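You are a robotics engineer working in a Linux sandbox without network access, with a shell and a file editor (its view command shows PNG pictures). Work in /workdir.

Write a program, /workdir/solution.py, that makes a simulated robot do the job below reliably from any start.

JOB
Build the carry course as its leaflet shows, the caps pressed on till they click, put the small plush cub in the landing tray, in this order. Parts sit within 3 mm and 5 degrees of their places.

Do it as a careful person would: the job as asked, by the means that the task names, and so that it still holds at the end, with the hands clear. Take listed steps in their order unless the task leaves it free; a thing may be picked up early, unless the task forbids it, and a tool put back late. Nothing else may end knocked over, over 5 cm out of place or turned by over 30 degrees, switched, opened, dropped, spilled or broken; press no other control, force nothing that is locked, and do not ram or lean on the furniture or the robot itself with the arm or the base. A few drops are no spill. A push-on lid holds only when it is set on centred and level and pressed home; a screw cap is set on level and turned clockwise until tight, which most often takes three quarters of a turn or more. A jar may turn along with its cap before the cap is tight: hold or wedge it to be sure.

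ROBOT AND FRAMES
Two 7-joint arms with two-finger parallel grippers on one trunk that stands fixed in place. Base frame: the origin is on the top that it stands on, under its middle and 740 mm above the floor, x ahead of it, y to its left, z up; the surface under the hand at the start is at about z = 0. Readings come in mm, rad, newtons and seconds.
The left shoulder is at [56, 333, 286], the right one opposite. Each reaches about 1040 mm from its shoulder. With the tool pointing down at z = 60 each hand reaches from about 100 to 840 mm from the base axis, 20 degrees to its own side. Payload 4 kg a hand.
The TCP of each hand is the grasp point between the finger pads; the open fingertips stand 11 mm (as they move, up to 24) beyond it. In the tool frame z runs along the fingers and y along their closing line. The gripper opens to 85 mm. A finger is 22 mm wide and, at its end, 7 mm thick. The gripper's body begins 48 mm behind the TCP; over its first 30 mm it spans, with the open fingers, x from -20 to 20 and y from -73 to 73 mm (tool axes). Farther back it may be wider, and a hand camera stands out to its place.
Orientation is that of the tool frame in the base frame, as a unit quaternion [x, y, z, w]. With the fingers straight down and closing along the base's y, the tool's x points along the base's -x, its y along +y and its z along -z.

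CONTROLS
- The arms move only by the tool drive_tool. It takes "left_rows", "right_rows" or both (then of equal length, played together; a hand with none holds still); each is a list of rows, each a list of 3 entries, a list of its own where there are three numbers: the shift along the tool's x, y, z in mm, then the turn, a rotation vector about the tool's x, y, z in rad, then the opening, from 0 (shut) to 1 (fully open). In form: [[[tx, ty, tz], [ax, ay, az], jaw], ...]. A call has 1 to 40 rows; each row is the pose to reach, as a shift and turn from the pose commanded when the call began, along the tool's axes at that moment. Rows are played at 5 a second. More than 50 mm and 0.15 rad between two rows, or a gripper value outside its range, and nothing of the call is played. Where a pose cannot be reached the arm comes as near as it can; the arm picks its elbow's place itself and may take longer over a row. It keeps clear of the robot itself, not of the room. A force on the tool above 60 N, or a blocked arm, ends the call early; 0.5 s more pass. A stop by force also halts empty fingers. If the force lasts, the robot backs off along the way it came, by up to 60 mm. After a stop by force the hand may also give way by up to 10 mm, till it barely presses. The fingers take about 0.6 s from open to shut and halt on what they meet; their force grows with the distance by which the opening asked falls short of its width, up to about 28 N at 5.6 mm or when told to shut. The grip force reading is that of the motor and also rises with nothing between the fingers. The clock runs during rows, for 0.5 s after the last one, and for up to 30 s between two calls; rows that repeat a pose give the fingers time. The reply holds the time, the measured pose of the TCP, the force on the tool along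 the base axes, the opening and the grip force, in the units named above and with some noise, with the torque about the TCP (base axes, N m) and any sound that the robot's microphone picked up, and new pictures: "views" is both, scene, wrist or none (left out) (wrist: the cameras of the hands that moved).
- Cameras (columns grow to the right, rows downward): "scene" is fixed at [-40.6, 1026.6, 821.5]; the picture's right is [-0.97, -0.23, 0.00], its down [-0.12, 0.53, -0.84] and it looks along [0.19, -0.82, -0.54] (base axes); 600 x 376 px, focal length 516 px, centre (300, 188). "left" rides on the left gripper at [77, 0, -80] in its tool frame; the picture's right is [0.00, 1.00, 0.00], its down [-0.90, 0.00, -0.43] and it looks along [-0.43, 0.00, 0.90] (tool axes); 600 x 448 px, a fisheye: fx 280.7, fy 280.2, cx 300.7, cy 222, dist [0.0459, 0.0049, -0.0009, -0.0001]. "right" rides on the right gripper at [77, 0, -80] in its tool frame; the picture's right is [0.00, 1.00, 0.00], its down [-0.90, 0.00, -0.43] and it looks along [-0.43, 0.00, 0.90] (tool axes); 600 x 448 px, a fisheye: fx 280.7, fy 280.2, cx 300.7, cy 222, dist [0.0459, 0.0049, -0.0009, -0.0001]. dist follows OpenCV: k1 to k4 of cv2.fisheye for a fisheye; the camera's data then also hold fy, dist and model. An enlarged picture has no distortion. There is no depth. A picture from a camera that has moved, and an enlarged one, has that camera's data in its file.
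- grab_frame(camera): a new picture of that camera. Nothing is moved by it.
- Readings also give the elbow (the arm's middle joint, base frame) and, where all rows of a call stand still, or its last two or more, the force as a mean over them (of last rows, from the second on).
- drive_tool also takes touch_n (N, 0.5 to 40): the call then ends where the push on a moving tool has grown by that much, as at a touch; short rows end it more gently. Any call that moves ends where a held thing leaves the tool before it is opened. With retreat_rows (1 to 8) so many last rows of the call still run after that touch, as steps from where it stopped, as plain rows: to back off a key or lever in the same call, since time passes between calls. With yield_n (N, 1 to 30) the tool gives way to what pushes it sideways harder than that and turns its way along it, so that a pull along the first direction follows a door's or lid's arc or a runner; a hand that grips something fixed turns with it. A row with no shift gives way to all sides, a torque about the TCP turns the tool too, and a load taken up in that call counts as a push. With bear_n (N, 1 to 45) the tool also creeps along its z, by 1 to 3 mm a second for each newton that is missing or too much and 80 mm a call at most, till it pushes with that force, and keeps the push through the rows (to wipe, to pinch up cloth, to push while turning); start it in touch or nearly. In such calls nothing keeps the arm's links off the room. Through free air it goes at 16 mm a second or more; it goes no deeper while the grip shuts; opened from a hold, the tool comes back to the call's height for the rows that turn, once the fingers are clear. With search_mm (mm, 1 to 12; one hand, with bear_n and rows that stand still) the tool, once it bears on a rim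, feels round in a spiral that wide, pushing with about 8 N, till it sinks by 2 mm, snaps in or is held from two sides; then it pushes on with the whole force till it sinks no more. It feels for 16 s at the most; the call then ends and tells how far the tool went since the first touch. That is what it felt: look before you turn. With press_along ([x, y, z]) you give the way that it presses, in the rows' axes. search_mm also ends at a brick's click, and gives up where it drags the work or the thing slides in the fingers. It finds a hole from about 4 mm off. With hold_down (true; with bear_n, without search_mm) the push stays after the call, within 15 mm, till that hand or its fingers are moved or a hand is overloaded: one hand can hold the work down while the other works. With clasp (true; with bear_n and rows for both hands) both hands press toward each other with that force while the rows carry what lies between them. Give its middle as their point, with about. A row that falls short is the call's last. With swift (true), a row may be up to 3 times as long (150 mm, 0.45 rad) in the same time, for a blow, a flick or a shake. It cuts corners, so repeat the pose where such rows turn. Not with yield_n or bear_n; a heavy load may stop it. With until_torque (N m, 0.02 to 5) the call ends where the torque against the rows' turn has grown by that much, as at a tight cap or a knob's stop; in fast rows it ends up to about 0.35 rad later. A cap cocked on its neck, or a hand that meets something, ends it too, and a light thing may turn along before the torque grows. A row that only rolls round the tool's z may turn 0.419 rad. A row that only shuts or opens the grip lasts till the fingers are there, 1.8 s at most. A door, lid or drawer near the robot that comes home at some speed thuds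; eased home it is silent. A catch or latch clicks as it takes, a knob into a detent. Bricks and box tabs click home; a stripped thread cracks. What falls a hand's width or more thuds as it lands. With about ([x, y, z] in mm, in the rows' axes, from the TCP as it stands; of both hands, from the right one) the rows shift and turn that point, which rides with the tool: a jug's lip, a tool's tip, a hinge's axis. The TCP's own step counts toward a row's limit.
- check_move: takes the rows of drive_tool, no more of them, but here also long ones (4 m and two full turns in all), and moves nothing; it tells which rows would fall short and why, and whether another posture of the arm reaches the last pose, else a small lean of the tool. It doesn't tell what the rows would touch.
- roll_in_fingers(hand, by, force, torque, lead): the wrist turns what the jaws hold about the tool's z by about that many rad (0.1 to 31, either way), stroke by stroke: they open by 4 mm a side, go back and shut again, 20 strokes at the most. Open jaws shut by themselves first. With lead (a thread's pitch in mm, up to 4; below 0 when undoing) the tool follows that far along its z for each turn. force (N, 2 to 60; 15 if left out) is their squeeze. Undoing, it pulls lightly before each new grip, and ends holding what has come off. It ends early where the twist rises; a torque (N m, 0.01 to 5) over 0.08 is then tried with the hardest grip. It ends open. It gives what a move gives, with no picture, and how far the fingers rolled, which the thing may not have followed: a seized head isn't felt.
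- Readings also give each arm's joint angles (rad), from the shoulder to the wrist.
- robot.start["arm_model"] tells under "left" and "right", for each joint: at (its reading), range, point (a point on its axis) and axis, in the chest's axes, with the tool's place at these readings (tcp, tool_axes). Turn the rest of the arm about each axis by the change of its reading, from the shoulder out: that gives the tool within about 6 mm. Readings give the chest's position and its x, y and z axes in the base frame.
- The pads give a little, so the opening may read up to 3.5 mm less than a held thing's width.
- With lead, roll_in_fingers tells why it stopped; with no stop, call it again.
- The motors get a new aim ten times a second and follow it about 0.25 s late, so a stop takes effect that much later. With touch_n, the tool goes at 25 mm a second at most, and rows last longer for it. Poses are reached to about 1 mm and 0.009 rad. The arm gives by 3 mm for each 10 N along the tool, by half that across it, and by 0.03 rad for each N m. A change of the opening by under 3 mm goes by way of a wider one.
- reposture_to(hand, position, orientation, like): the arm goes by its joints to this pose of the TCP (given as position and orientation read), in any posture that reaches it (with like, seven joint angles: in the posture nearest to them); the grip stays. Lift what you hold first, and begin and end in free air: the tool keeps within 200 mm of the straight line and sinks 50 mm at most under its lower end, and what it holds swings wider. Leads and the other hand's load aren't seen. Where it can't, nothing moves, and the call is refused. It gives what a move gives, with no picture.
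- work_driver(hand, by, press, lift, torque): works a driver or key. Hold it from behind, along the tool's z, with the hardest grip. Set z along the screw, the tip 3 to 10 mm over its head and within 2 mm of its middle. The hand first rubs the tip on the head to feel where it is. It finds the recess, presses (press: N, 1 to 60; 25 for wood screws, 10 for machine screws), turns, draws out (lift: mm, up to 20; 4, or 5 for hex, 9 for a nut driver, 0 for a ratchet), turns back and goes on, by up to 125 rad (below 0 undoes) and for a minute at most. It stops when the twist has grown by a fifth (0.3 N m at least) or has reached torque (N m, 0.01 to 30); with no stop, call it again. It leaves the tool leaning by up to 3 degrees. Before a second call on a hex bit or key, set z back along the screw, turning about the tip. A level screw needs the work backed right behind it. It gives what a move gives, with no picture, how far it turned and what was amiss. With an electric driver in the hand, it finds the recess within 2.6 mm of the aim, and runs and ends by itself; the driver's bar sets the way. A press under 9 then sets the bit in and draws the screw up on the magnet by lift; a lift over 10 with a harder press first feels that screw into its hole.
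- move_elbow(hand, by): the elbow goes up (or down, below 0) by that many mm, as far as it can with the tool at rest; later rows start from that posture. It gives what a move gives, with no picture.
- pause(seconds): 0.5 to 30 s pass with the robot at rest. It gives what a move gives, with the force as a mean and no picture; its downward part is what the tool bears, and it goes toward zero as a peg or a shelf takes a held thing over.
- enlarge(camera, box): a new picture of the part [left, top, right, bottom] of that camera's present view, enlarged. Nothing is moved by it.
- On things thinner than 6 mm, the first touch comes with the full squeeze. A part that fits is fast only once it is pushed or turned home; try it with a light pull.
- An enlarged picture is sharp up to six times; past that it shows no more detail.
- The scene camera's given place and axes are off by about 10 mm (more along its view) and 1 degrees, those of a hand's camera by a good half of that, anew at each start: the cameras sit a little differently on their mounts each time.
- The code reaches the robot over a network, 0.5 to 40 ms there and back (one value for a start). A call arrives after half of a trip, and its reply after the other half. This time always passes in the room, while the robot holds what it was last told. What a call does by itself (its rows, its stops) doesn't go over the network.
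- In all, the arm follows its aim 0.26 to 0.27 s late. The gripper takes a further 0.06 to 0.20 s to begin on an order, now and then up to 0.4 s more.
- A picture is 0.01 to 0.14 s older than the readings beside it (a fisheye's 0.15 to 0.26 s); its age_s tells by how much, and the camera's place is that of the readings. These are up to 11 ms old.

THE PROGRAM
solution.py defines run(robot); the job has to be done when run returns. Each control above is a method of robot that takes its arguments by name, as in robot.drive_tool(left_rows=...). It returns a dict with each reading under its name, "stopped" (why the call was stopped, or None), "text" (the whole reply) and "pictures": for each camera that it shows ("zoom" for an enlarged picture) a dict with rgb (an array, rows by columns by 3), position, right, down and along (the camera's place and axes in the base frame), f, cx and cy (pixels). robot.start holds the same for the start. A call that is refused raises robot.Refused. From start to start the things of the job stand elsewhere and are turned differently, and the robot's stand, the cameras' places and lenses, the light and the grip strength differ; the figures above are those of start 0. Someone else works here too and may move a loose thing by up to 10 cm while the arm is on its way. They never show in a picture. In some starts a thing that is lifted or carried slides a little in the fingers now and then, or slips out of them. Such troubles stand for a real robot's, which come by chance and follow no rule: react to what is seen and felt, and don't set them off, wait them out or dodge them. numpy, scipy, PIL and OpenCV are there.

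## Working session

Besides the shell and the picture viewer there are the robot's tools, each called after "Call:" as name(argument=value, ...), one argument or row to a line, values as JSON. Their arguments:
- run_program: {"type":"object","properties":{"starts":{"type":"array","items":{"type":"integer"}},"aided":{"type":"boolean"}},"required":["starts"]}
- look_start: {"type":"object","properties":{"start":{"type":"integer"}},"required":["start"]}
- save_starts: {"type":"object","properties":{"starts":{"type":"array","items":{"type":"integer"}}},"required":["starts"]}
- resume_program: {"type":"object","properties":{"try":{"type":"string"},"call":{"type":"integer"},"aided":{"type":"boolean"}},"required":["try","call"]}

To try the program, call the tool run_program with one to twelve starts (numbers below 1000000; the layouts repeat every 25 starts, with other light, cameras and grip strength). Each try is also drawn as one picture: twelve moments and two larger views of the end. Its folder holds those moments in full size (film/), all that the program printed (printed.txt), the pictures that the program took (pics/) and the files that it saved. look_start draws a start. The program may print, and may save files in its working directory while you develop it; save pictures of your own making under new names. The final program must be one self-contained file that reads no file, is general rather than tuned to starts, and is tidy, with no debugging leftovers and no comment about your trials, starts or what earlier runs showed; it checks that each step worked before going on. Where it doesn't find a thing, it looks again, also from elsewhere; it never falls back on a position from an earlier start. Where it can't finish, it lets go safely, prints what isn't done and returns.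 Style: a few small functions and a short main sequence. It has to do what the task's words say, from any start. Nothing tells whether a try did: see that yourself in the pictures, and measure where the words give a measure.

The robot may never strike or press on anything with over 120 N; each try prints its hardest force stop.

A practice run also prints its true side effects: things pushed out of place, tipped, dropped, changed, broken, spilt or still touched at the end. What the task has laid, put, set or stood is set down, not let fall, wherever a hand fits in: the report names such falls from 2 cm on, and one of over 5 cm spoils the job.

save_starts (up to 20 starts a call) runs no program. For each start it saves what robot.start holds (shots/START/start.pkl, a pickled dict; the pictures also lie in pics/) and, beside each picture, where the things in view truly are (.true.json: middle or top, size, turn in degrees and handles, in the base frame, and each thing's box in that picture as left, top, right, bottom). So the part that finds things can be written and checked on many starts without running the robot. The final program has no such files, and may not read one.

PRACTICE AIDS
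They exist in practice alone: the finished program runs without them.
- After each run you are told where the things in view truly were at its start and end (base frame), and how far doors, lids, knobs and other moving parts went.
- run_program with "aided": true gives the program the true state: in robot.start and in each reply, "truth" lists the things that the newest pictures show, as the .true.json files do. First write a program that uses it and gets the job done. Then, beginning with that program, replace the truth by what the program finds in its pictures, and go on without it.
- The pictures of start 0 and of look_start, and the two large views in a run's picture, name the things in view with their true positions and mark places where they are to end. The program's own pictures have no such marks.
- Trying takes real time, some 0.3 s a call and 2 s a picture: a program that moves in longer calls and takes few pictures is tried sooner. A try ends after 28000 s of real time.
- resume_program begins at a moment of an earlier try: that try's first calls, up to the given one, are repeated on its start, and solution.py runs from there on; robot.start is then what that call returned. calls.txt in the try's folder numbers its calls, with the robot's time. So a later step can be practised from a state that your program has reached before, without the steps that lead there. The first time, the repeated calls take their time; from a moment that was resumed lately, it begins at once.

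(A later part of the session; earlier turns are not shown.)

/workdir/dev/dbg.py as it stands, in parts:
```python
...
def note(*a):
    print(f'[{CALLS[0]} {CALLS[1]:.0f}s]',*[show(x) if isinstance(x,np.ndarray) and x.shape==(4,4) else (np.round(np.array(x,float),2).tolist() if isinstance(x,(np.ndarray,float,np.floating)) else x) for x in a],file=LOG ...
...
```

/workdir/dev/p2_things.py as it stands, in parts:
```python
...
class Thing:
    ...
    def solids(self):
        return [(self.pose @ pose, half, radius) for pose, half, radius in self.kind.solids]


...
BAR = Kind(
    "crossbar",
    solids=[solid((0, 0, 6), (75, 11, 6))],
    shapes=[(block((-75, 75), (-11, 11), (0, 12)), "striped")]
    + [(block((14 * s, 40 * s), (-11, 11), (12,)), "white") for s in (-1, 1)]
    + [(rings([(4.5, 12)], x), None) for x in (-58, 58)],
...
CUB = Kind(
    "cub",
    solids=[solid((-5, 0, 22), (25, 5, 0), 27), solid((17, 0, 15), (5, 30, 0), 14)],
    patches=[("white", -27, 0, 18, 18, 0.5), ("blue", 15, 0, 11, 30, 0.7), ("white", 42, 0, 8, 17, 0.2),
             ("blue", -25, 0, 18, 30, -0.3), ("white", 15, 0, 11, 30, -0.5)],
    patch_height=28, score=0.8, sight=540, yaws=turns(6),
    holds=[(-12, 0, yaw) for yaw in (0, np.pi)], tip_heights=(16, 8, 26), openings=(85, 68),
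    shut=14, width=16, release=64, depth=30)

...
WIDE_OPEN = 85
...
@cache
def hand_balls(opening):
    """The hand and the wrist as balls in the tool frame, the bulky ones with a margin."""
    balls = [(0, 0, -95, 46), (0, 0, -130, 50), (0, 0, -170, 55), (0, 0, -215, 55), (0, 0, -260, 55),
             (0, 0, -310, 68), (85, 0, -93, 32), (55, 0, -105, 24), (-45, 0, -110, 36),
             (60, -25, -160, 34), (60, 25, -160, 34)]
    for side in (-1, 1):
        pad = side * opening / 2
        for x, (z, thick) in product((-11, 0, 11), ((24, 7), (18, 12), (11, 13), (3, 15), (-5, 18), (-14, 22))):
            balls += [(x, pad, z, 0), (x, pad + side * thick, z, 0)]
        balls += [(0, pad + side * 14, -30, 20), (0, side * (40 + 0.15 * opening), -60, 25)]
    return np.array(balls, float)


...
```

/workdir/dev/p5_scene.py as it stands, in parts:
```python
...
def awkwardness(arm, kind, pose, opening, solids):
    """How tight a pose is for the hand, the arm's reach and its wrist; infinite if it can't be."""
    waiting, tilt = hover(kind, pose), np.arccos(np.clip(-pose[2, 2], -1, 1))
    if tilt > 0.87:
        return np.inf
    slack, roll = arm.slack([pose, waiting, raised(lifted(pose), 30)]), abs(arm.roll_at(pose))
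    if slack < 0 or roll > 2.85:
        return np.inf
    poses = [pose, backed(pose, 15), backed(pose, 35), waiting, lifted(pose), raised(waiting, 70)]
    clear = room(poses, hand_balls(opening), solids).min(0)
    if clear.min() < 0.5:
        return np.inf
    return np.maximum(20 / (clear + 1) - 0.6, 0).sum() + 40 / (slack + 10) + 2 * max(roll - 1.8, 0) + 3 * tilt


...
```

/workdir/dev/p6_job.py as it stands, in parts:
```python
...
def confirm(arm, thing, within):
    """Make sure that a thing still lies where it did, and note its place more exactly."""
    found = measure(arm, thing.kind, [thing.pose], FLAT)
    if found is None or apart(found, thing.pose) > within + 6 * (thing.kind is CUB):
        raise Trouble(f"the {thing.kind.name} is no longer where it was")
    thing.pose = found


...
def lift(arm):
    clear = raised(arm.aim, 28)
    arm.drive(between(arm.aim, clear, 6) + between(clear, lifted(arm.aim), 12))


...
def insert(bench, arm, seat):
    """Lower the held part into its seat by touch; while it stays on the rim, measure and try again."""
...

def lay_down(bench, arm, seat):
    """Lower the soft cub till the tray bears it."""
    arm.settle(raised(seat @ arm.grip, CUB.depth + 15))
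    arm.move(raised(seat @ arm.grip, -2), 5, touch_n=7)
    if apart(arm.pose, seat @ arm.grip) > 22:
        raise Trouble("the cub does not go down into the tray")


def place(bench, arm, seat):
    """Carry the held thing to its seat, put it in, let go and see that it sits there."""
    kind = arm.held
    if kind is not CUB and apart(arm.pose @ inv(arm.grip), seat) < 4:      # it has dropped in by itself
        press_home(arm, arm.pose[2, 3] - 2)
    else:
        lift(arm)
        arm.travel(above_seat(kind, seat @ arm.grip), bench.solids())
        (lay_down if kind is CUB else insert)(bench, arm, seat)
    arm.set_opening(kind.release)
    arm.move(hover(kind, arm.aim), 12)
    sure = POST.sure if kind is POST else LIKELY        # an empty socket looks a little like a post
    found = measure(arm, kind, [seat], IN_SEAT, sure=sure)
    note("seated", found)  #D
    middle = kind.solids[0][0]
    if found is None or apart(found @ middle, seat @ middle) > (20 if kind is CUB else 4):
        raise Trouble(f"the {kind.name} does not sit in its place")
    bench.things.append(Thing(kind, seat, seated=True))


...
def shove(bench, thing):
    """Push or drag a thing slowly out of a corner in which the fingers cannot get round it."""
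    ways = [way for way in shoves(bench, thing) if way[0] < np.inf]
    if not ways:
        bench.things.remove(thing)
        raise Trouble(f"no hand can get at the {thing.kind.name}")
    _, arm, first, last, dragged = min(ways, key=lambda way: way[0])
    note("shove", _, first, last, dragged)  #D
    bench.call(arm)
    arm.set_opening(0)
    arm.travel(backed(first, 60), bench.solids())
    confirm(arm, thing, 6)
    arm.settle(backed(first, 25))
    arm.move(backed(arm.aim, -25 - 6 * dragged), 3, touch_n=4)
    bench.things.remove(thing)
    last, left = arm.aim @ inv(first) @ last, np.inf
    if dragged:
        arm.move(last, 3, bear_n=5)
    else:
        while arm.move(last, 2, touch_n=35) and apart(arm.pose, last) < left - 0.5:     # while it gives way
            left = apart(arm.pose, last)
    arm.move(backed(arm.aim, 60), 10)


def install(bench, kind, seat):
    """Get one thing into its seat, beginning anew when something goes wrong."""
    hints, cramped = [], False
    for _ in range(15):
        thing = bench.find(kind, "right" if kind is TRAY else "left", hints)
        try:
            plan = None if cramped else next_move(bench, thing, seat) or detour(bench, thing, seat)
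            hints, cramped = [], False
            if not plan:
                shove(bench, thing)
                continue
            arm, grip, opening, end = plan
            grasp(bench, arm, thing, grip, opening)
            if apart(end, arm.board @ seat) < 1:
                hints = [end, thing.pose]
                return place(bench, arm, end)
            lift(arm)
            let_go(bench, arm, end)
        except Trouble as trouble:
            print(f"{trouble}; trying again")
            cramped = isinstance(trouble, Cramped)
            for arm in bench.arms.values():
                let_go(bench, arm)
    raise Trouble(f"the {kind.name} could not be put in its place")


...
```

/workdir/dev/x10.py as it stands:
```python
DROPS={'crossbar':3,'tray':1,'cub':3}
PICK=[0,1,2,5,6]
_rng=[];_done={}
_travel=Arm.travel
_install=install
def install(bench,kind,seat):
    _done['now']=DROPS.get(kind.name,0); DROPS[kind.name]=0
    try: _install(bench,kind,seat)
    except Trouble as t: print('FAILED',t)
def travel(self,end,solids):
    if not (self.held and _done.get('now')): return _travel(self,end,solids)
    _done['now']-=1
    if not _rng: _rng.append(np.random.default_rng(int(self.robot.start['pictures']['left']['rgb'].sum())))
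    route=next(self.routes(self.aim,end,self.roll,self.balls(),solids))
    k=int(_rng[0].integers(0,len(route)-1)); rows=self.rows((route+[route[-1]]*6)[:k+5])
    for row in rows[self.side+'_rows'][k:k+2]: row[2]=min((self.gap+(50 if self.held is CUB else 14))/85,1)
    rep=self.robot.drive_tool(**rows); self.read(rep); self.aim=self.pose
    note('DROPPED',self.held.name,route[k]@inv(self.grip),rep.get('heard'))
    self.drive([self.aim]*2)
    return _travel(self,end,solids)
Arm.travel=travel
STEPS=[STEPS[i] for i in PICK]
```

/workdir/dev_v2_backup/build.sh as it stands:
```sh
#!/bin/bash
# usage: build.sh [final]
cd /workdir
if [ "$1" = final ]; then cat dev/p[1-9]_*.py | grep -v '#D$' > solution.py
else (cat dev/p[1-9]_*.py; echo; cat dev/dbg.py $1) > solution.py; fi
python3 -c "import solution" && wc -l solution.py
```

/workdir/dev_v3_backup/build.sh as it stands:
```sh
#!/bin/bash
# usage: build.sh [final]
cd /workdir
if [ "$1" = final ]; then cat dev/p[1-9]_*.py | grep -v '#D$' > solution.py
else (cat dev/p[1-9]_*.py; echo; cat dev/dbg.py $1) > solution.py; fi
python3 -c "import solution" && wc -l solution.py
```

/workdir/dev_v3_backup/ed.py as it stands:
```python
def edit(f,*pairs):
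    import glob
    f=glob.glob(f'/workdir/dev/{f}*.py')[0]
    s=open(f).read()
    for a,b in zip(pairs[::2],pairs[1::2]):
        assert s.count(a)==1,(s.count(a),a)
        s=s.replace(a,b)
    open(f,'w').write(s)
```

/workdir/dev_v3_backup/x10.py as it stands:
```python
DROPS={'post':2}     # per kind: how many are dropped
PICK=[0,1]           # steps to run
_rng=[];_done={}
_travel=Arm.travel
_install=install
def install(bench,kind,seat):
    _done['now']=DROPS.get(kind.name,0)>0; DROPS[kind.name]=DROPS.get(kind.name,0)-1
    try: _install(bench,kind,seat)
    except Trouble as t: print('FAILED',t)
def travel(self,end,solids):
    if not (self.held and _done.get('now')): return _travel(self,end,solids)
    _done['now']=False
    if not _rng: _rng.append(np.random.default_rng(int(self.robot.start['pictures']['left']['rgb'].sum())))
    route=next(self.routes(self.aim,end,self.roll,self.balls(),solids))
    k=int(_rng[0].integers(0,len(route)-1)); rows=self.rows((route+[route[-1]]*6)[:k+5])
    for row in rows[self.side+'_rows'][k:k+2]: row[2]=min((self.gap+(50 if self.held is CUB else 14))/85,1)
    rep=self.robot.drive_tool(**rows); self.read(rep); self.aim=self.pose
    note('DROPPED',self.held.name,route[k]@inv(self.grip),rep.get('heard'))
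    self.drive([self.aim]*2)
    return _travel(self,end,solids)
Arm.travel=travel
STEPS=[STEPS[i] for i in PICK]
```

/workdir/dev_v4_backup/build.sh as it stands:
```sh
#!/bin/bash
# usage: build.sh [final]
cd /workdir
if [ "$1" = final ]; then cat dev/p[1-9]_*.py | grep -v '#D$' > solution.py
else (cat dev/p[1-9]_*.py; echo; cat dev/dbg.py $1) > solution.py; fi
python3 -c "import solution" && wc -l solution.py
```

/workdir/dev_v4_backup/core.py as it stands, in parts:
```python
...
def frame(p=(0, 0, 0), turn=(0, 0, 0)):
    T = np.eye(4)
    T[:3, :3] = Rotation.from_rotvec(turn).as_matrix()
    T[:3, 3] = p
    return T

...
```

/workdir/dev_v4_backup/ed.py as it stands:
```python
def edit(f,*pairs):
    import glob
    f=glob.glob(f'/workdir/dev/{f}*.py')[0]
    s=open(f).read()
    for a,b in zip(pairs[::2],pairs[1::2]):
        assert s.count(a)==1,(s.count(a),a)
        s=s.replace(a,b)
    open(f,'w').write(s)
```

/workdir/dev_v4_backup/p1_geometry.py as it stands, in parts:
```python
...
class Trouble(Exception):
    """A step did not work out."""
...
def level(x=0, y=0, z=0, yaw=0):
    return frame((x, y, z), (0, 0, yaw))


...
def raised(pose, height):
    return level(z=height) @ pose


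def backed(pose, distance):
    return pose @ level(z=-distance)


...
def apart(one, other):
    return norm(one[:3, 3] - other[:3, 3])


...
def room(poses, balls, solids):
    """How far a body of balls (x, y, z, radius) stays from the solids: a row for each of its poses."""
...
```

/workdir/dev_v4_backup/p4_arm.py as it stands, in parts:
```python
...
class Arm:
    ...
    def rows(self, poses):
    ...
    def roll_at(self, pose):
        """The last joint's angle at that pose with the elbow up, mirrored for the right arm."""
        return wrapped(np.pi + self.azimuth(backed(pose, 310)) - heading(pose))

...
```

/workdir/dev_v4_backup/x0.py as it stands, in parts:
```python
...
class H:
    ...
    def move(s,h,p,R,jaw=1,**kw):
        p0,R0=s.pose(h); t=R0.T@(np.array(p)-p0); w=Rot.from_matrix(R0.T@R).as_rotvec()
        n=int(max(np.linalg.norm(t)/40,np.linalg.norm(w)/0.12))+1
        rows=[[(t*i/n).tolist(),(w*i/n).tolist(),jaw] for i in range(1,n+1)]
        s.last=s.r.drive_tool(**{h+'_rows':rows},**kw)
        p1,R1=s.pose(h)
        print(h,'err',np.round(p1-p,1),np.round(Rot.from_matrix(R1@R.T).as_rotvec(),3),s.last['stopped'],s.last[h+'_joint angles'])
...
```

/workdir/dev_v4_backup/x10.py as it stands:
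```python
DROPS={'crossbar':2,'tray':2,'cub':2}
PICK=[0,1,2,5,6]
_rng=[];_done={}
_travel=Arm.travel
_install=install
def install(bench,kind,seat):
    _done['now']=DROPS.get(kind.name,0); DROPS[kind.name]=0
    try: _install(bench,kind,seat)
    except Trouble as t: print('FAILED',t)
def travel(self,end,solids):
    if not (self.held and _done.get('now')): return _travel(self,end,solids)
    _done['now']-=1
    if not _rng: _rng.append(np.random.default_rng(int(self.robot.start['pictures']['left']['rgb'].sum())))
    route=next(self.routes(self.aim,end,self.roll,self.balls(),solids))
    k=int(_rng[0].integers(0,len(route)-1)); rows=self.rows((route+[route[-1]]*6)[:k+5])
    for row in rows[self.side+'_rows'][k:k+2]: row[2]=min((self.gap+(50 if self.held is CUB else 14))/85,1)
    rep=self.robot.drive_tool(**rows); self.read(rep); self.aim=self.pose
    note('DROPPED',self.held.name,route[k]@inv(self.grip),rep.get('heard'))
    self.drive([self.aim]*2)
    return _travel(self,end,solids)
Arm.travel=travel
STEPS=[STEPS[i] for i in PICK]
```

```bash
cd /workdir; python3 - <<'E'
import sys; sys.path.insert(0,'dev')
from ed import edit
edit('p2_',
'''def hand_balls(opening):
    """The hand and the wrist as balls in the tool frame, the bulky ones with a margin."""''',
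'''def hand_balls(opening, shut=WIDE_OPEN):
    """The hand, the wrist and the fingertips' way to shut, as balls in the tool frame."""''',
'''        balls += [(0, pad + side * 14, -30, 20),''','''        balls += [(0, side * y, 23, 1) for y in np.arange(shut / 2 + 1, opening / 2, 3)]
        balls += [(0, pad + side * 14, -30, 20),''',
'openings=(85, 68),\n    shut=14, width=16,','openings=(85, 68, 56),\n    shut=10, width=12,')
edit('p5_','clear = room(poses, hand_balls(opening), solids).min(0)','clear = room(poses, hand_balls(opening, kind.width), solids).min(0)')
edit('p6_',
'''def lay_down(''','''def in_place(kind, pose, seat):
    """Whether a part sits in its seat, or the cub lies within the tray's walls."""
    if kind is CUB:
        balls = CUB.balls(inv(seat) @ pose)
        return (abs(balls[:, :2]) + balls[:, 3:] < (80, 60)).all()
    return apart(pose @ kind.solids[0][0], seat @ kind.solids[0][0]) < 4


def lay_down(''',
'''    middle = kind.solids[0][0]
    if found is None or apart(found @ middle, seat @ middle) > (20 if kind is CUB else 4):
''','''    if found is None or not in_place(kind, found, seat):
''',
'''    if kind is not CUB and apart(arm.pose @ inv(arm.grip), seat) < 4: ''','''    if kind is not CUB and in_place(kind, arm.pose @ inv(arm.grip), seat): ''',
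'''    arm.travel(backed(first, 60), bench.solids())
    confirm(arm, thing, 6)
''','''    arm.travel(backed(first, 60), bench.solids())
    if thing.kind.shapes:
        confirm(arm, thing, 6)
''',
'''            if not plan:
                shove(bench, thing)
''','''            if not plan and kind is CUB and in_place(kind, thing.pose, bench.arms["left"].board @ seat):
                return None
            if not plan:
                shove(bench, thing)
''')
E
cat dev/t4.py; cat dev/t6.py | head -70
```

```text
exec(open('dev/t1.py').read())
from col import truth
class Fake:
    Refused=ValueError
    def __init__(s,n): s.start=pickle.load(open(f'shots/{n}/start.pkl','rb'))
def setup(n,robot=None):
    b=Bench(robot or Fake(n)); T=truth(n)
    bx=[t for t in T if 'cub' in t['name']][0]['centre'][0]; B=level(bx,0)
    for a in b.arms.values(): a.board=B
    b.things=[Thing(BOARD,B),Thing(HOLDER,level(bx+80,290,0,np.pi/2)),Thing(CUB,level(bx,125,16,np.pi/2))]
    b.things+=[Thing(BOOKS[0],level(bx+310,340,0,0.052)),Thing(BOOKS[1],level(bx+310,-450,0,-0.07))]
    b.things+=[Thing(POST,b.things[1].pose@h) for h in HOLDER_HOLES]
    for t in T:
        x,y,z=t['centre']; a=np.radians(t.get('yaw',0))
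        if 'cap' in t['name']: b.things.append(Thing(CAP,level(x,y)))
        if 'bar' in t['name']: b.things.append(Thing(BAR,level(x,y,0,a+np.pi/2)))
        if 'tray' in t['name']: b.things.append(Thing(TRAY,level(x,y,0,a)))
        if 'leaf' in t['name']: b.things.append(Thing(LEAFLET,level(x,y,0,a+np.pi/2)@level(-96)))
    return b
if __name__=='__main__':
  for n in map(int,sys.argv[1:]):
    b=setup(n); print('start',n)
    for kind,seat in STEPS:
        th=b.waiting(kind)[0]; sol=b.solids(th); t=time.time(); out=[]
        for a in b.arms.values():
            P=plans(a,th,[a.board@seat@level(yaw=y) for y in kind.alike],sol); ok=None
            lo=next(l for l in LOOKOUTS if l[0]==a.side); S=downward(*lo[1:3],HIGH,lo[3])
            for i,(c,g,o,e) in enumerate(P[:30]):
                p=th.pose@g
                r1=next(a.routes(S,hover(kind,p),a.roll_at(S),hand_balls(o),b.solids()),None)
                r2=next(a.routes(lifted(p),above_seat(kind,e@g),a.roll_at(p),loaded_balls(kind,g),sol),None)
                if r1 and r2: ok=f'{a.side[0]}{i} {c:.1f} {show(p)} o{o} h{max(q[2,3] for q in r2):.0f}'; break
            out.append(ok or f'{a.side[0]} none/{len(P)}')
        print('  ',kind.name,' | '.join(out),f'{time.time()-t:.0f}s')
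        th.pose=a.board@seat; th.seated=True
import sys; sys.path.insert(0,'dev')
exec(open('dev/t4.py').read().split("if __name__")[0])
def note(*a): pass
Arm.can_follow=lambda s,p: True
def call(b,a):
    lo=next(l for l in LOOKOUTS if l[0]==a.side); a.pose=a.aim=downward(*lo[1:3],HIGH,lo[3]); a.roll=a.roll_at(a.aim)
Bench.call=call
def attempt(b,th,seat,depth=0):
    if depth>6: return 'LOOP'
    p=next_move(b,th,seat); w='turn'
    if not p: p=detour(b,th,seat); w='detour'
    if p:
        a,g,o,e=p
        if apart(e,a.board@seat)<1: return 'direct '+a.side[0]+show(th.pose@g).split(' t')[1]
        s=f"{w} {a.side[0]} t{show(th.pose@g).split(' t')[1][:-3]}/{show(e@g).split(' t')[1][:-3]} {e[0,3]:.0f},{e[1,3]:.0f} > "
        if w=='turn': e=level(*e[:2,3]) if e[2,2]>.5 else level(*e[:2,3],0,np.arctan2(e[1,2],e[0,2]))@tipped(0,13,102)
        th.pose=e
        return s+attempt(b,th,seat,depth+1)
    W=[w for w in shoves(b,th) if w[0]<np.inf]
    if not W: return 'NONE'
    c,_,f,l,d=min(W,key=lambda w:w[0]); mv=(l-f)[:3,3]*(0.5 if d else 0.9)
    th.pose=level(*mv)@th.pose
    return f'{"drag" if d else "push"} {mv[0]:.0f},{mv[1]:.0f} t{show(f).split("t")[1][:-1]} > '+attempt(b,th,seat,depth+1)
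rng=np.random.default_rng(int(sys.argv[1])); res=[]; kind=KINDS[sys.argv[4]]
while len(res)<int(sys.argv[2]):
    n=int(rng.integers(20)); b=setup(n); bx=b.things[0].pose[0,3]
    for k,seat in STEPS[:{POST:1,BAR:2,CAP:4}[kind]]:
        th=b.waiting(k)[0]; th.pose=b.things[0].pose@seat; th.seated=True
    seat=STEPS[{POST:1,BAR:2,CAP:4}[kind]][1]; b.things.remove(b.waiting(kind)[0])
    sp=level(bx+rng.uniform(95,190),rng.uniform(-100,250),0,rng.choice([1.57,-1.57])+rng.normal()*.25) if sys.argv[3]=="lane" else level(bx+rng.uniform(-85,85),rng.uniform(-60,60),0,rng.uniform(0,6.28)) if sys.argv[3]=="bar" else level(bx+rng.uniform(-170,160),rng.uniform(-150,330),0,rng.uniform(0,6.28))
    sp[2,3]=b.floor(sp); r={POST:[0],CAP:[1,2,10,10],BAR:[len(BAR.rests)-1]}[kind]; r=r[rng.integers(len(r))]
    th=Thing(kind,sp@kind.rests[r]); sol=b.solids()
    if room([np.eye(4)],kind.balls(raised(th.pose,3.5 if r==1 else 1)),sol).min()<-0.1: continue
    b.things.append(th); t=time.time(); out=attempt(b,th,seat)
    res.append(out); print(n,f'r{r} {sp[0,3]-bx+320:.0f},{sp[1,3]:.0f},{sp[2,3]:.0f},{np.degrees(heading(sp)):.0f}: {out} {time.time()-t:.0f}s',flush=True)
```

```bash
cd /workdir; (python3 dev/t4.py 0 1 2 3 4 5 6 7 8 9 > v/p1.txt 2>&1 & python3 dev/t4.py 10 11 12 13 14 15 16 17 18 19 > v/p2.txt 2>&1; wait); cat v/p1.txt v/p2.txt | grep -E "start|none/[0-9]+ \| l none|Error" | tr '\n' ' '; echo; head -8 v/p1.txt; grep cub v/p1.txt | sort | uniq -c; sed -i 's/BAR:\[len(BAR.rests)-1\]/BAR:[1]/' dev/t6.py; timeout 300 python3 dev/t6.py 1 25 any crossbar
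```

```text
start 0 start 1 start 2 start 3 start 4 start 5 start 6 start 7 start 8 start 9    crossbar r none/0 | l none/0 1s start 10 start 11    cap r none/0 | l none/0 1s start 12 start 13 start 14 start 15 start 16 start 17 start 18 start 19 
start 0
   post r2 4.4 (400.0,316.3,102.4 y-90.0 t24.0) o38 h299 | l0 0.6 (400.0,322.0,100.0 y-90.0 t0.0) o38 h300 2s
   post r0 2.1 (398.5,255.5,101.8 y-120.0 t12.0) o38 h231 | l0 0.6 (400.0,258.0,100.0 y150.0 t0.0) o38 h230 2s
   crossbar r0 6.4 (83.0,141.0,29.0 y-31.0 t0.0) o38 h201 | l0 9.5 (87.9,138.1,31.4 y149.0 t24.0) o38 h203 1s
   cap r0 11.5 (295.5,320.5,33.8 y-120.0 t12.0) o37 h206 | l0 11.7 (299.9,323.0,33.8 y180.0 t12.0) o37 h206 1s
   cap r0 13.1 (449.0,68.0,32.0 y-15.0 t0.0) o37 h204 | l0 13.5 (447.5,70.5,33.8 y120.0 t12.0) o37 h233 1s
   tray r0 4.5 (356.2,-389.6,33.0 y-85.0 t0.0) o26 h127 | l0 6.4 (209.5,-399.5,34.8 y95.0 t12.0) o26 h129 0s
   cub r0 9.9 (320.0,113.0,56.0 y-90.0 t0.0) o85 h221 | l0 9.9 (320.0,113.0,56.0 y-90.0 t0.0) o85 h256 0s
      2    cub r0 11.0 (220.0,113.0,56.0 y-90.0 t0.0) o85 h221 | l0 10.9 (220.0,113.0,56.0 y-90.0 t0.0) o85 h256 0s
      8    cub r0 9.9 (320.0,113.0,56.0 y-90.0 t0.0) o85 h221 | l0 9.9 (320.0,113.0,56.0 y-90.0 t0.0) o85 h256 0s
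5 r1 331,-137,16,-89: turn r t0/35 240,300 > direct r0.0) 2s
2 r1 300,-86,16,145: turn r t0/35 130,60 > direct r0.0) 2s
6 r1 217,-24,0,-90: push -35,35 t17.2 > turn r t0/35 130,240 > direct r24.0) 7s
5 r1 389,110,16,100: turn r t0/35 130,-180 > direct l0.0) 1s
18 r1 171,158,0,-53: turn r t0/35 130,60 > direct r0.0) 1s
4 r1 236,253,0,-177: turn r t0/35 240,360 > direct l24.0) 1s
17 r1 240,-147,16,-128: turn r t0/35 240,300 > direct r0.0) 1s
3 r1 345,-138,16,-118: turn r t0/35 200,360 > direct l24.0) 1s
17 r1 171,246,0,59: turn r t0/35 240,360 > direct l24.0) 1s
14 r1 281,-147,16,94: turn r t0/35 240,300 > direct r0.0) 2s
15 r1 389,164,16,155: turn r t0/35 240,300 > direct r0.0) 1s
5 r1 329,-56,16,-2: turn l t0/35 130,-180 > direct l0.0) 1s
9 r1 270,65,16,132: turn r t0/35 200,360 > direct l24.0) 1s
17 r1 323,-78,16,-13: turn r t0/35 130,180 > direct r0.0) 2s
16 r1 392,-60,16,141: turn r t0/35 130,-180 > direct l0.0) 1s
19 r1 252,40,16,-21: turn r t22/41 240,360 > direct l24.0) 1s
19 r1 476,214,0,129: push 5,-17 t0.0 > turn l t22/41 300,360 > direct l12.0) 4s
10 r1 244,209,16,159: turn r t0/35 240,360 > direct l24.0) 1s
14 r1 449,-142,0,109: turn r t0/35 240,300 > direct r0.0) 3s
9 r1 307,-89,16,80: turn l t0/35 30,-180 > direct l0.0) 2s
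14 r1 387,-17,16,48: turn l t22/41 180,240 > direct r12.0) 1s
2 r1 165,-66,0,69: turn l t0/35 240,300 > direct r0.0) 1s
12 r1 299,310,0,-17: turn l t0/35 180,-240 > direct l12.0) 2s
7 r1 157,-93,0,130: turn r t0/35 130,180 > direct r0.0) 2s
18 r1 181,138,0,94: turn r t0/35 130,-240 > direct l24.0) 1s
```

```bash
cd /workdir; grep -E "shove|chosen" runs/026_start159/log.txt | cut -c1-150; grep -A7 "start 9" v/p1.txt; dev/build.sh dev/x10.py
```

```text
[79 110s] chosen left 1.25 (300.6,258.8,100.0 y90.1 t0.0) (278.8,0.4,112.0 y120.0 t0.0) 38
[119 162s] chosen left 1.66 (300.8,322.9,100.0 y150.1 t0.0) (162.8,0.4,112.0 y120.0 t0.0) 38
[157 213s] shove -4.79 (342.2,292.4,36.0 y105.0 t0.0) (356.5,239.3,36.0 y105.0 t0.0) True
[184 256s] chosen left 12.73 (356.9,239.8,29.0 y83.9 t0.0) (220.8,0.4,150.0 y180.0 t0.0) 27
[223 304s] chosen left 9.82 (388.6,98.4,29.8 y-0.0 t12.0) (281.7,0.4,162.8 y180.0 t12.0) 37
[297 432s] chosen left 12.74 (-28.8,301.7,29.9 y30.0 t36.0) (169.9,-3.7,162.9 y150.0 t36.0) 37
[347 504s] chosen right 6.46 (324.1,-436.9,34.8 y-106.4 t12.0) (223.4,-199.0,50.8 y-180.0 t12.0) 26
[395 571s] chosen right 6.65 (306.7,-344.9,35.4 y-110.6 t24.0) (226.2,-199.0,51.4 y-180.0 t24.0) 26
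[430 617s] chosen left 14.03 (226.3,117.1,56.0 y-84.0 t0.0) (220.8,-112.6,60.0 y90.0 t0.0) 85
start 9
   post r0 2.3 (300.0,319.1,101.8 y-90.0 t12.0) o38 h301 | l0 1.6 (300.0,322.0,100.0 y-90.0 t0.0) o38 h300 2s
   post r0 1.0 (300.0,258.0,100.0 y150.0 t0.0) o38 h230 | l0 1.4 (300.0,258.0,100.0 y150.0 t0.0) o38 h230 2s
   crossbar r none/0 | l none/0 1s
   cap r0 11.9 (387.2,98.8,33.8 y-15.0 t12.0) o37 h206 | l0 12.5 (384.3,98.0,34.4 y180.0 t24.0) o37 h206 2s
   cap r none/60 | l0 13.7 (-28.9,303.9,33.9 y15.0 t36.0) o37 h227 3s
   tray r0 6.4 (324.1,-435.7,34.8 y-107.0 t12.0) o26 h129 | l0 8.9 (325.0,-433.0,35.4 y73.0 t24.0) o26 h127 0s
   cub r0 11.0 (220.0,113.0,56.0 y-90.0 t0.0) o85 h221 | l0 10.9 (220.0,113.0,56.0 y-90.0 t0.0) o85 h256 0s
1355 solution.py
```

```bash
cd /workdir; cat > dev/x12.py <<'E'
_place=place; _once=[]
def place(bench,arm,seat):
    if arm.held is BAR and not _once:
        _once.append(1); lift(arm)
        rng=np.random.default_rng(int(arm.robot.start['pictures']['left']['rgb'].sum()))
        for _ in range(60):
            spot=arm.board@level(rng.uniform(-60,40),rng.uniform(-150,-70),16+52,rng.uniform(0,6.28))@frame(turn=(1.4,0,0))
            try:
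                if room([spot@arm.grip],arm.balls(),bench.solids()).min()<3 or abs(arm.roll_at(spot@arm.grip))>2.5: continue
                arm.travel(spot@arm.grip,bench.solids()); break
            except Trouble: pass
        arm.opening=60; rep=arm.robot.drive_tool(**arm.rows([arm.aim]*3)); note('DROPPED crossbar on edge',spot); arm.held=None
        arm.move(raised(arm.aim,120)); raise Trouble('dropped')
    return _place(bench,arm,seat)
E
cat dev/x10.py | sed "s/^DROPS=.*/DROPS={'cub':4}/" > /tmp/x.py; cat /tmp/x.py dev/x12.py > dev/x13.py; dev/build.sh dev/x13.py
```

```text
1369 solution.py
```

Call:
run_program(
  starts=[63,64,65,66,67],
)

```text
start 63: the program ran to its end; ended at 586 s after 386 calls; force stops 0; side effects: none; picture: runs/029_start63/film.png
truly, at the start (base frame, mm): hurdle post middle [400.0, 322.0, 69.0], turned -90.0 degrees; hurdle post middle [400.0, 258.0, 69.0], turned -90.0 degrees; striped crossbar middle [335.0, 357.0, 6.0], turned -175.0 degrees; landing tray middle [262.0, -352.0, 17.0], turned 15.0 degrees; post cap middle [206.0, 327.0, 11.0], turned 40.0 degrees; post cap middle [425.0, 204.0, 11.0], turned -123.0 degrees; small plush cub middle [320.0, 122.0, 36.0]; landing tray top [262.0, -352.0, 4.0], turned 15.0 degrees; course leaflet middle [579.0, -30.0, 133.0], turned -92.0 degrees; black lab book middle [630.0, 340.0, 7.0], turned -87.0 degrees
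truly, at the end (base frame, mm): hurdle post middle [262.0, 0.0, 81.0], turned -120.0 degrees; hurdle post middle [378.0, 0.0, 81.0], turned -60.0 degrees; striped crossbar middle [320.0, 0.0, 127.0], turned 90.0 degrees; landing tray middle [320.0, -125.0, 33.0], turned -90.0 degrees; post cap middle [206.0, 327.0, 11.0], turned 40.0 degrees; post cap middle [425.0, 204.0, 11.0], turned -123.0 degrees; small plush cub middle [321.0, -126.0, 41.0]; landing tray top [320.0, -125.0, 20.0], turned -90.0 degrees
dropped; trying again
the cub is not in the fingers; trying again
the cub is not in the fingers; trying again
the cub is not in the fingers; trying again
the cub is not in the fingers; trying again
The course is built and the cub lies in the tray.

start 64: the program ran to its end; ended at 634 s after 410 calls; force stops 0; side effects: none; picture: runs/029_start64/film.png
truly, at the start (base frame, mm): hurdle post middle [400.0, 322.0, 69.0], turned -90.0 degrees; hurdle post middle [400.0, 258.0, 69.0], turned -90.0 degrees; striped crossbar middle [228.0, 282.0, 6.0], turned -102.0 degrees; landing tray middle [263.0, -372.0, 17.0], turned -163.0 degrees; post cap middle [282.0, 428.0, 11.0], turned -136.0 degrees; post cap middle [199.0, -33.0, 11.0], turned -9.0 degrees; small plush cub middle [320.0, 122.0, 36.0]; landing tray top [263.0, -372.0, 4.0], turned -163.0 degrees; course leaflet middle [619.0, -44.0, 133.0], turned -82.0 degrees; black lab book middle [630.0, 340.0, 7.0], turned -87.0 degrees
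truly, at the end (base frame, mm): hurdle post middle [262.0, 0.0, 81.0], turned -120.0 degrees; hurdle post middle [378.0, 0.0, 81.0], turned -60.0 degrees; striped crossbar middle [320.0, 0.0, 127.0], turned -90.0 degrees; landing tray middle [319.0, -125.0, 33.0], turned 90.0 degrees; post cap middle [282.0, 428.0, 11.0], turned -136.0 degrees; post cap middle [199.0, -33.0, 11.0], turned -9.0 degrees; small plush cub middle [305.0, -151.0, 41.0]; landing tray top [319.0, -125.0, 20.0], turned 90.0 degrees
dropped; trying again
the cub is not in the fingers; trying again
the cub is not in the fingers; trying again
the cub is not in the fingers; trying again
the cub is not in the fingers; trying again
no hand can get at the cub; trying again
no hand can get at the cub; trying again
no hand can get at the cub; trying again
no hand can get at the cub; trying again
no hand can get at the cub; trying again
no hand can get at the cub; trying again
no hand can get at the cub; trying again
no hand can get at the cub; trying again
no hand can get at the cub; trying again
no hand can get at the cub; trying again
no hand can get at the cub; trying again
FAILED the cub could not be put in its place
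The course is built and the cub lies in the tray.

start 65: the program ran to its end; ended at 827 s after 529 calls; force stops 0; side effects: none; picture: runs/029_start65/film.png
truly, at the start (base frame, mm): hurdle post middle [400.0, 322.0, 69.0], turned -90.0 degrees; hurdle post middle [400.0, 258.0, 69.0], turned -90.0 degrees; striped crossbar middle [232.0, 345.0, 6.0], turned -89.0 degrees; landing tray middle [225.0, -381.0, 17.0], turned -91.0 degrees; post cap middle [171.0, 158.0, 11.0], turned -156.0 degrees; post cap middle [194.0, 56.0, 11.0], turned -30.0 degrees; small plush cub middle [320.0, 122.0, 36.0]; landing tray top [225.0, -381.0, 4.0], turned -91.0 degrees; course leaflet middle [634.0, -50.0, 133.0], turned -109.0 degrees; black lab book middle [630.0, 340.0, 7.0], turned -87.0 degrees
truly, at the end (base frame, mm): hurdle post middle [262.0, 0.0, 81.0], turned -150.0 degrees; hurdle post middle [378.0, 0.0, 81.0], turned -60.0 degrees; striped crossbar middle [320.0, 0.0, 127.0], turned 90.0 degrees; landing tray middle [320.0, -125.0, 33.0], turned -90.0 degrees; post cap middle [171.0, 158.0, 11.0], turned -156.0 degrees; post cap middle [194.0, 56.0, 11.0], turned -30.0 degrees; small plush cub middle [327.0, -29.0, 53.0]; landing tray top [320.0, -125.0, 20.0], turned -90.0 degrees
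the fingers met something on their way to the crossbar; trying again
dropped; trying again
the tray is not in the fingers; trying again
the cub is not in the fingers; trying again
the cub is not in the fingers; trying again
FAILED the cub was not found
The course is built and the cub lies in the tray.

start 66: the program crashed; ended at 905 s after 519 calls; force stops 0; side effects: plush cub is still touched; picture: runs/029_start66/film.png
truly, at the start (base frame, mm): hurdle post middle [400.0, 322.0, 69.0], turned -90.0 degrees; hurdle post middle [400.0, 258.0, 69.0], turned -90.0 degrees; striped crossbar middle [71.0, 182.0, 6.0], turned 109.0 degrees; landing tray middle [239.0, -394.0, 17.0], turned 81.0 degrees; post cap middle [194.0, -38.0, 11.0], turned -23.0 degrees; post cap middle [231.0, 342.0, 11.0], turned 39.0 degrees; small plush cub middle [320.0, 122.0, 36.0]; landing tray top [239.0, -394.0, 4.0], turned 81.0 degrees; course leaflet middle [570.0, -58.0, 133.0], turned -103.0 degrees; black lab book middle [630.0, 340.0, 7.0], turned -87.0 degrees
truly, at the end (base frame, mm): hurdle post middle [262.0, 0.0, 81.0], turned 104.0 degrees; hurdle post middle [378.0, 0.0, 81.0], turned -69.0 degrees; striped crossbar middle [320.0, 1.0, 127.0], turned 90.0 degrees; landing tray middle [320.0, -125.0, 33.0], turned 90.0 degrees; post cap middle [162.0, 54.0, 11.0], turned -77.0 degrees; post cap middle [231.0, 342.0, 11.0], turned 39.0 degrees; small plush cub middle [350.0, 83.0, 89.0]; landing tray top [320.0, -125.0, 20.0], turned 90.0 degrees; course leaflet middle [570.0, -58.0, 133.0], turned -103.0 degrees; black lab book middle [630.0, 340.0, 7.0], turned -87.0 degrees
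the post is not in the fingers; trying again
no hand can get at the post; trying again
no hand can get at the post; trying again
dropped; trying again
the cub is not in the fingers; trying again
Traceback (most recent call last):
  File "solution.py", line 1280, in run
    install(bench, kind, seat)
    ~~~~~~~^^^^^^^^^^^^^^^^^^^
  File "solution.py", line 1341, in install
    try: _install(bench,kind,seat)
         ~~~~~~~~^^^^^^^^^^^^^^^^^
  File "solution.py", line 1259, in install
    return place(bench, arm, end)
  File "solution.py", line 1369, in place
    return _place(bench,arm,seat)
  File "solution.py", line 1153, in place
    arm.travel(above_seat(kind, seat @ arm.grip), bench.solids())
    ~~~~~~~~~~^^^^^^^^^^^^^^^^^^^^^^^^^^^^^^^^^^^^^^^^^^^^^^^^^^^
  File "solution.py", line 1347, in travel
    route=next(self.routes(self.aim,end,self.roll,self.balls(),solids))
StopIteration

start 67: the program ran to its end; ended at 871 s after 509 calls; force stops 0; side effects: none; picture: runs/029_start67/film.png
truly, at the start (base frame, mm): hurdle post middle [400.0, 322.0, 69.0], turned -90.0 degrees; hurdle post middle [400.0, 258.0, 69.0], turned -90.0 degrees; striped crossbar middle [190.0, 332.0, 6.0], turned 130.0 degrees; landing tray middle [229.0, -362.0, 17.0], turned -29.0 degrees; post cap middle [393.0, 428.0, 11.0], turned -41.0 degrees; post cap middle [437.0, 344.0, 11.0], turned -78.0 degrees; small plush cub middle [320.0, 122.0, 36.0]; landing tray top [229.0, -362.0, 4.0], turned -29.0 degrees; course leaflet middle [585.0, -78.0, 133.0], turned -83.0 degrees; black lab book middle [630.0, 340.0, 7.0], turned -87.0 degrees
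truly, at the end (base frame, mm): hurdle post middle [262.0, 0.0, 81.0], turned -118.0 degrees; hurdle post middle [378.0, 0.0, 81.0], turned -62.0 degrees; striped crossbar middle [321.0, 0.0, 127.0], turned 90.0 degrees; landing tray middle [320.0, -125.0, 33.0], turned -90.0 degrees; post cap middle [393.0, 428.0, 11.0], turned -41.0 degrees; post cap middle [437.0, 344.0, 11.0], turned -78.0 degrees; small plush cub middle [378.0, -34.0, 43.0]; landing tray top [320.0, -125.0, 20.0], turned -90.0 degrees
dropped; trying again
the cub is not in the fingers; trying again
no hand can get at the cub; trying again
no hand can get at the cub; trying again
no hand can get at the cub; trying again
no hand can get at the cub; trying again
no hand can get at the cub; trying again
no hand can get at the cub; trying again
no hand can get at the cub; trying again
no hand can get at the cub; trying again
no hand can get at the cub; trying again
no hand can get at the cub; trying again
no hand can get at the cub; trying again
no hand can get at the cub; trying again
no hand can get at the cub; trying again
no hand can get at the cub; trying again
FAILED the cub could not be put in its place
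The course is built and the cub lies in the tray.
```

```bash
cd /workdir; sed -n '/gripped/,/DROPPED/p' runs/029_start66/log.txt | grep -E "!!!|shove|located|chosen|thud|seated|offers" | cut -c1-180 | head -40; for r in 63 64 65 66 67; do echo == $r; sed -n '/DROPPED crossbar/,/seated/p' runs/029_start$r/log.txt | grep -E "!!!|shove|located|chosen|thud|seated" | cut -c1-150; done;  for r in 64 65 66 67; do echo == $r; sed -n '/DROPPED cub/,$p' runs/029_start$r/log.txt | grep -E "DROP|sight cub|chosen|shove" | uniq -f2 | cut -c1-150 | head -14; done
```

```text
[103 143s] seated (378.0,0.8,16.7 y120.1 t0.6)
[115 158s] located post (400.6,322.1,6.2 y90.1 t0.3) 0.81 (400.6,321.9,4.0 y90.1 t0.0) 0.77
[115 158s] offers [('right', 60, 2.7), ('left', 60, 0.6)]
[116 158s] chosen left 0.57 (400.6,321.9,100.0 y150.1 t0.0) (262.6,-0.0,112.0 y120.1 t0.0) 38
[130 179s]    drive left {} [262.7, 1.3, 230.4] F [0.0, 0.0, 0.4] gap 0.0  thud
[130 179s] !!!! the post is not in the fingers; trying again
[148 210s] located post (261.6,-2.0,26.1 y60.1 t3.5) 0.42 (263.8,4.1,16.0 y60.1 t0.0) 0.36
[156 222s] located post (269.7,-60.1,6.8 y165.5 t89.9) 0.53 (269.8,-60.0,8.0 y165.4 t90.0) 0.5
[182 279s] located post (269.7,-55.9,36.5 y167.7 t76.2) 0.81 (270.0,-52.0,8.0 y169.5 t90.0) 0.45
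[182 279s] offers [('right', 0, None), ('left', 0, None)]
[182 279s] offers [('right', 0, None), ('left', 5, 22.1)]
[186 298s] offers [('right', 16, 23.2), ('left', 4, 22.3)]
[187 298s] chosen left 22.57 (82.3,-120.4,26.6 y0.1 t44.0) (271.9,16.1,112.6 y60.1 t46.0) 38
[187 298s] offers [('right', 0, None), ('left', 24, 13.9)]
[188 298s] chosen left 13.91 (186.7,-37.8,34.7 y167.7 t13.8) (95.9,-120.4,26.5 y-179.9 t0.0) 38
[230 365s] located post (152.3,-126.5,-18.3 y-180.0 t89.6) 0.64 (177.5,-119.5,7.9 y-179.0 t89.8) 0.31
[230 365s] offers [('right', 0, None), ('left', 0, None)]
[230 365s] !!!! no hand can get at the post; trying again
[254 424s] located post (465.3,-240.3,-24.3 y36.0 t2.5) 0.33 (473.4,-244.0,0.0 y36.0 t0.0) 0.23
[266 446s] located post (479.7,295.4,13.9 y90.3 t82.5) 0.56 (481.8,300.9,8.0 y93.3 t90.0) 0.55
[276 473s] located post (3.8,484.2,-0.9 y-0.2 t89.9) 0.65 (41.2,484.4,8.0 y-0.4 t90.0) 0.29
[276 473s] offers [('right', 0, None), ('left', 0, None)]
[276 473s] !!!! no hand can get at the post; trying again
[306 540s] located post (483.0,304.0,3.8 y93.0 t89.3) 0.57 (474.6,427.7,8.0 y-87.1 t90.0) 0.55
[322 585s] located post (180.4,-126.5,10.7 y-179.8 t90.0) 0.86 (179.4,-127.3,8.0 y-179.9 t90.0) 0.72
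[322 585s] offers [('right', 16, 22.6), ('left', 4, 21.6)]
[329 611s] chosen left 21.81 (82.8,-127.5,26.6 y0.1 t44.0) (271.9,16.1,112.6 y60.1 t46.0) 38
[356 656s] seated (261.8,-1.2,15.9 y-119.9 t1.4)
[368 674s] located crossbar (70.6,182.7,0.4 y18.9 t3.4) 0.76 (70.5,182.1,0.0 y18.9 t0.0) 0.8
[368 674s] offers [('right', 60, 7.0), ('left', 60, 11.4)]
[373 685s] chosen right 6.96 (70.5,182.1,29.0 y-161.1 t0.0) (319.8,-0.5,150.0 y-179.8 t0.0) 38
[431 764s] seated (320.4,0.5,121.2 y0.3 t0.1)
[443 779s] located tray (239.7,-396.0,1.1 y81.2 t1.0) 0.68 (239.3,-396.7,0.0 y81.6 t0.0) 0.62
[443 779s] offers [('right', 9, 6.1), ('left', 8, 5.5)]
[444 779s] chosen right 6.12 (231.4,-469.8,34.8 y171.6 t12.0) (323.3,-199.0,50.8 y-179.8 t12.0) 26
[470 814s] seated (319.8,-125.1,16.0 y90.1 t0.6)
[478 826s] offers [('right', 54, 9.9), ('left', 54, 10.2)]
[479 826s] chosen left 10.18 (322.3,114.1,56.0 y-84.0 t0.0) (320.9,-112.9,60.0 y90.1 t0.0) 85
== 63
[168 240s] !!!! dropped; trying again
[187 269s] located crossbar (335.1,356.7,0.7 y95.5 t0.8) 0.89 (335.2,357.3,0.0 y95.5 t0.0) 0.88
[192 283s] chosen left 8.83 (333.7,372.3,29.0 y-84.5 t0.0) (334.8,-0.7,150.0 y179.9 t0.0) 38
[217 315s] seated (319.7,-0.1,121.3 y-0.2 t0.1)
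== 64
[171 246s] !!!! dropped; trying again
[191 266s] located crossbar (227.7,281.7,0.2 y168.4 t1.0) 0.84 (227.8,282.0,0.0 y168.3 t0.0) 0.83
[194 272s] chosen right 7.97 (242.5,278.9,29.0 y168.3 t0.0) (335.2,0.8,150.0 y-179.9 t0.0) 38
[219 304s] seated (320.5,0.7,121.3 y-179.9 t0.1)
== 65
[226 323s] !!!! dropped; trying again
[247 359s] located crossbar (312.1,-120.7,26.1 y38.0 t89.4) 0.66 (311.9,-120.6,27.0 y-101.0 t90.0) 0.57
[250 366s] chosen right 13.47 (306.0,-119.5,56.0 y-101.0 t0.0) (362.5,-311.9,36.2 y-179.7 t35.0) 27
[280 410s] located crossbar (308.8,-121.5,25.8 y-99.5 t84.7) 0.48 (298.2,-118.1,27.0 y78.7 t90.0) 0.47
[281 410s] chosen left 12.9 (311.9,-80.1,56.0 y78.7 t0.0) (368.7,-319.1,36.2 y59.7 t35.0) 38
[314 460s] located crossbar (355.8,-361.3,0.2 y57.1 t0.4) 0.89 (355.8,-361.5,0.0 y57.2 t0.0) 0.89
[319 470s] chosen right 6.83 (355.8,-361.5,29.0 y-122.8 t0.0) (320.9,-0.4,150.0 y-179.7 t0.0) 38
[343 500s] seated (321.4,0.0,121.4 y-0.0 t0.1)
== 66
[387 704s] !!!! dropped; trying again
[404 725s] located crossbar (70.3,180.4,1.8 y18.5 t0.4) 0.88 (69.6,181.4,0.0 y18.4 t0.0) 0.82
[407 732s] chosen right 8.2 (55.4,176.6,29.0 y-161.6 t0.0) (304.8,-0.5,150.0 y-179.8 t0.0) 38
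[431 764s] seated (320.4,0.5,121.2 y0.3 t0.1)
== 67
[174 238s] !!!! dropped; trying again
[193 267s] located crossbar (192.7,336.8,-3.2 y34.8 t5.6) 0.37 (192.4,333.4,0.0 y38.8 t0.0) 0.36
[199 272s] located crossbar (204.9,341.6,1.7 y39.0 t0.3) 0.87 (204.8,343.1,0.0 y38.8 t0.0) 0.85
[206 288s] chosen left 10.19 (209.3,346.7,31.4 y-141.2 t24.0) (326.3,0.1,152.4 y179.9 t24.0) 38
[231 320s] seated (320.5,-0.3,120.6 y-0.3 t0.3)
== 64
[277 391s] DROPPED cub (323.7,-114.9,180.4 y-82.6 t0.0) None
[289 409s] sight cub (327.0,-135.0,16.0 y96.0 t0.0)
[290 409s] chosen right 22.72 (328.3,-146.9,66.0 y-84.0 t0.0) (320.4,-136.2,70.0 y-89.9 t0.0) 56
[301 432s] DROPPED cub (320.4,-124.2,76.0 y90.1 t0.0) None
[311 446s] sight cub (318.0,-147.0,16.0 y90.0 t0.0)
[312 446s] chosen right 18.1 (318.0,-159.0,56.0 y-90.0 t0.0) (320.4,-136.2,60.0 y-89.9 t0.0) 56
[324 470s] DROPPED cub (315.3,-147.6,76.2 y90.2 t0.1) None
[334 486s] sight cub (315.0,-144.0,16.0 y84.0 t0.0)
[339 498s] chosen left 20.25 (313.7,-155.9,56.0 y84.0 t0.0) (319.7,-136.6,60.0 y90.0 t0.0) 56
[350 519s] DROPPED cub (311.9,-144.0,75.5 y84.0 t0.1) None
[362 537s] sight cub (303.0,-147.0,16.0 y66.0 t0.0)
[370 554s] sight cub (300.0,-150.0,16.0 y66.0 t0.0)
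== 65
[449 659s] DROPPED cub (344.4,-54.6,180.3 y-38.6 t0.0) None
[461 677s] sight cub (318.0,-66.0,16.0 y-90.0 t0.0)
[462 677s] chosen right 36.19 (318.0,-62.2,67.9 y-90.0 t36.0) (321.5,-121.6,71.9 y-89.7 t36.0) 56
[473 702s] DROPPED cub (319.7,-82.4,67.8 y-96.1 t0.5) None
== 66
[490 850s] DROPPED cub (342.6,53.1,179.5 y36.4 t0.1) None
[508 883s] sight cub (354.0,75.0,16.0 y-72.0 t0.0)
[509 883s] chosen left 11.57 (349.4,89.2,57.8 y-72.0 t12.0) (320.9,-139.8,61.8 y90.1 t12.0) 85
== 67
[311 446s] DROPPED cub (344.5,-45.8,180.0 y-32.8 t0.0) None
[323 463s] sight cub (375.0,-33.0,16.0 y168.0 t0.0)
[379 582s] sight cub (375.0,-33.0,16.0 y174.0 t0.0)
[407 644s] sight cub (375.0,-33.0,16.0 y168.0 t0.0)
[421 676s] sight cub (375.0,-33.0,16.0 y174.0 t0.0)
[435 706s] sight cub (375.0,-33.0,16.0 y168.0 t0.0)
```

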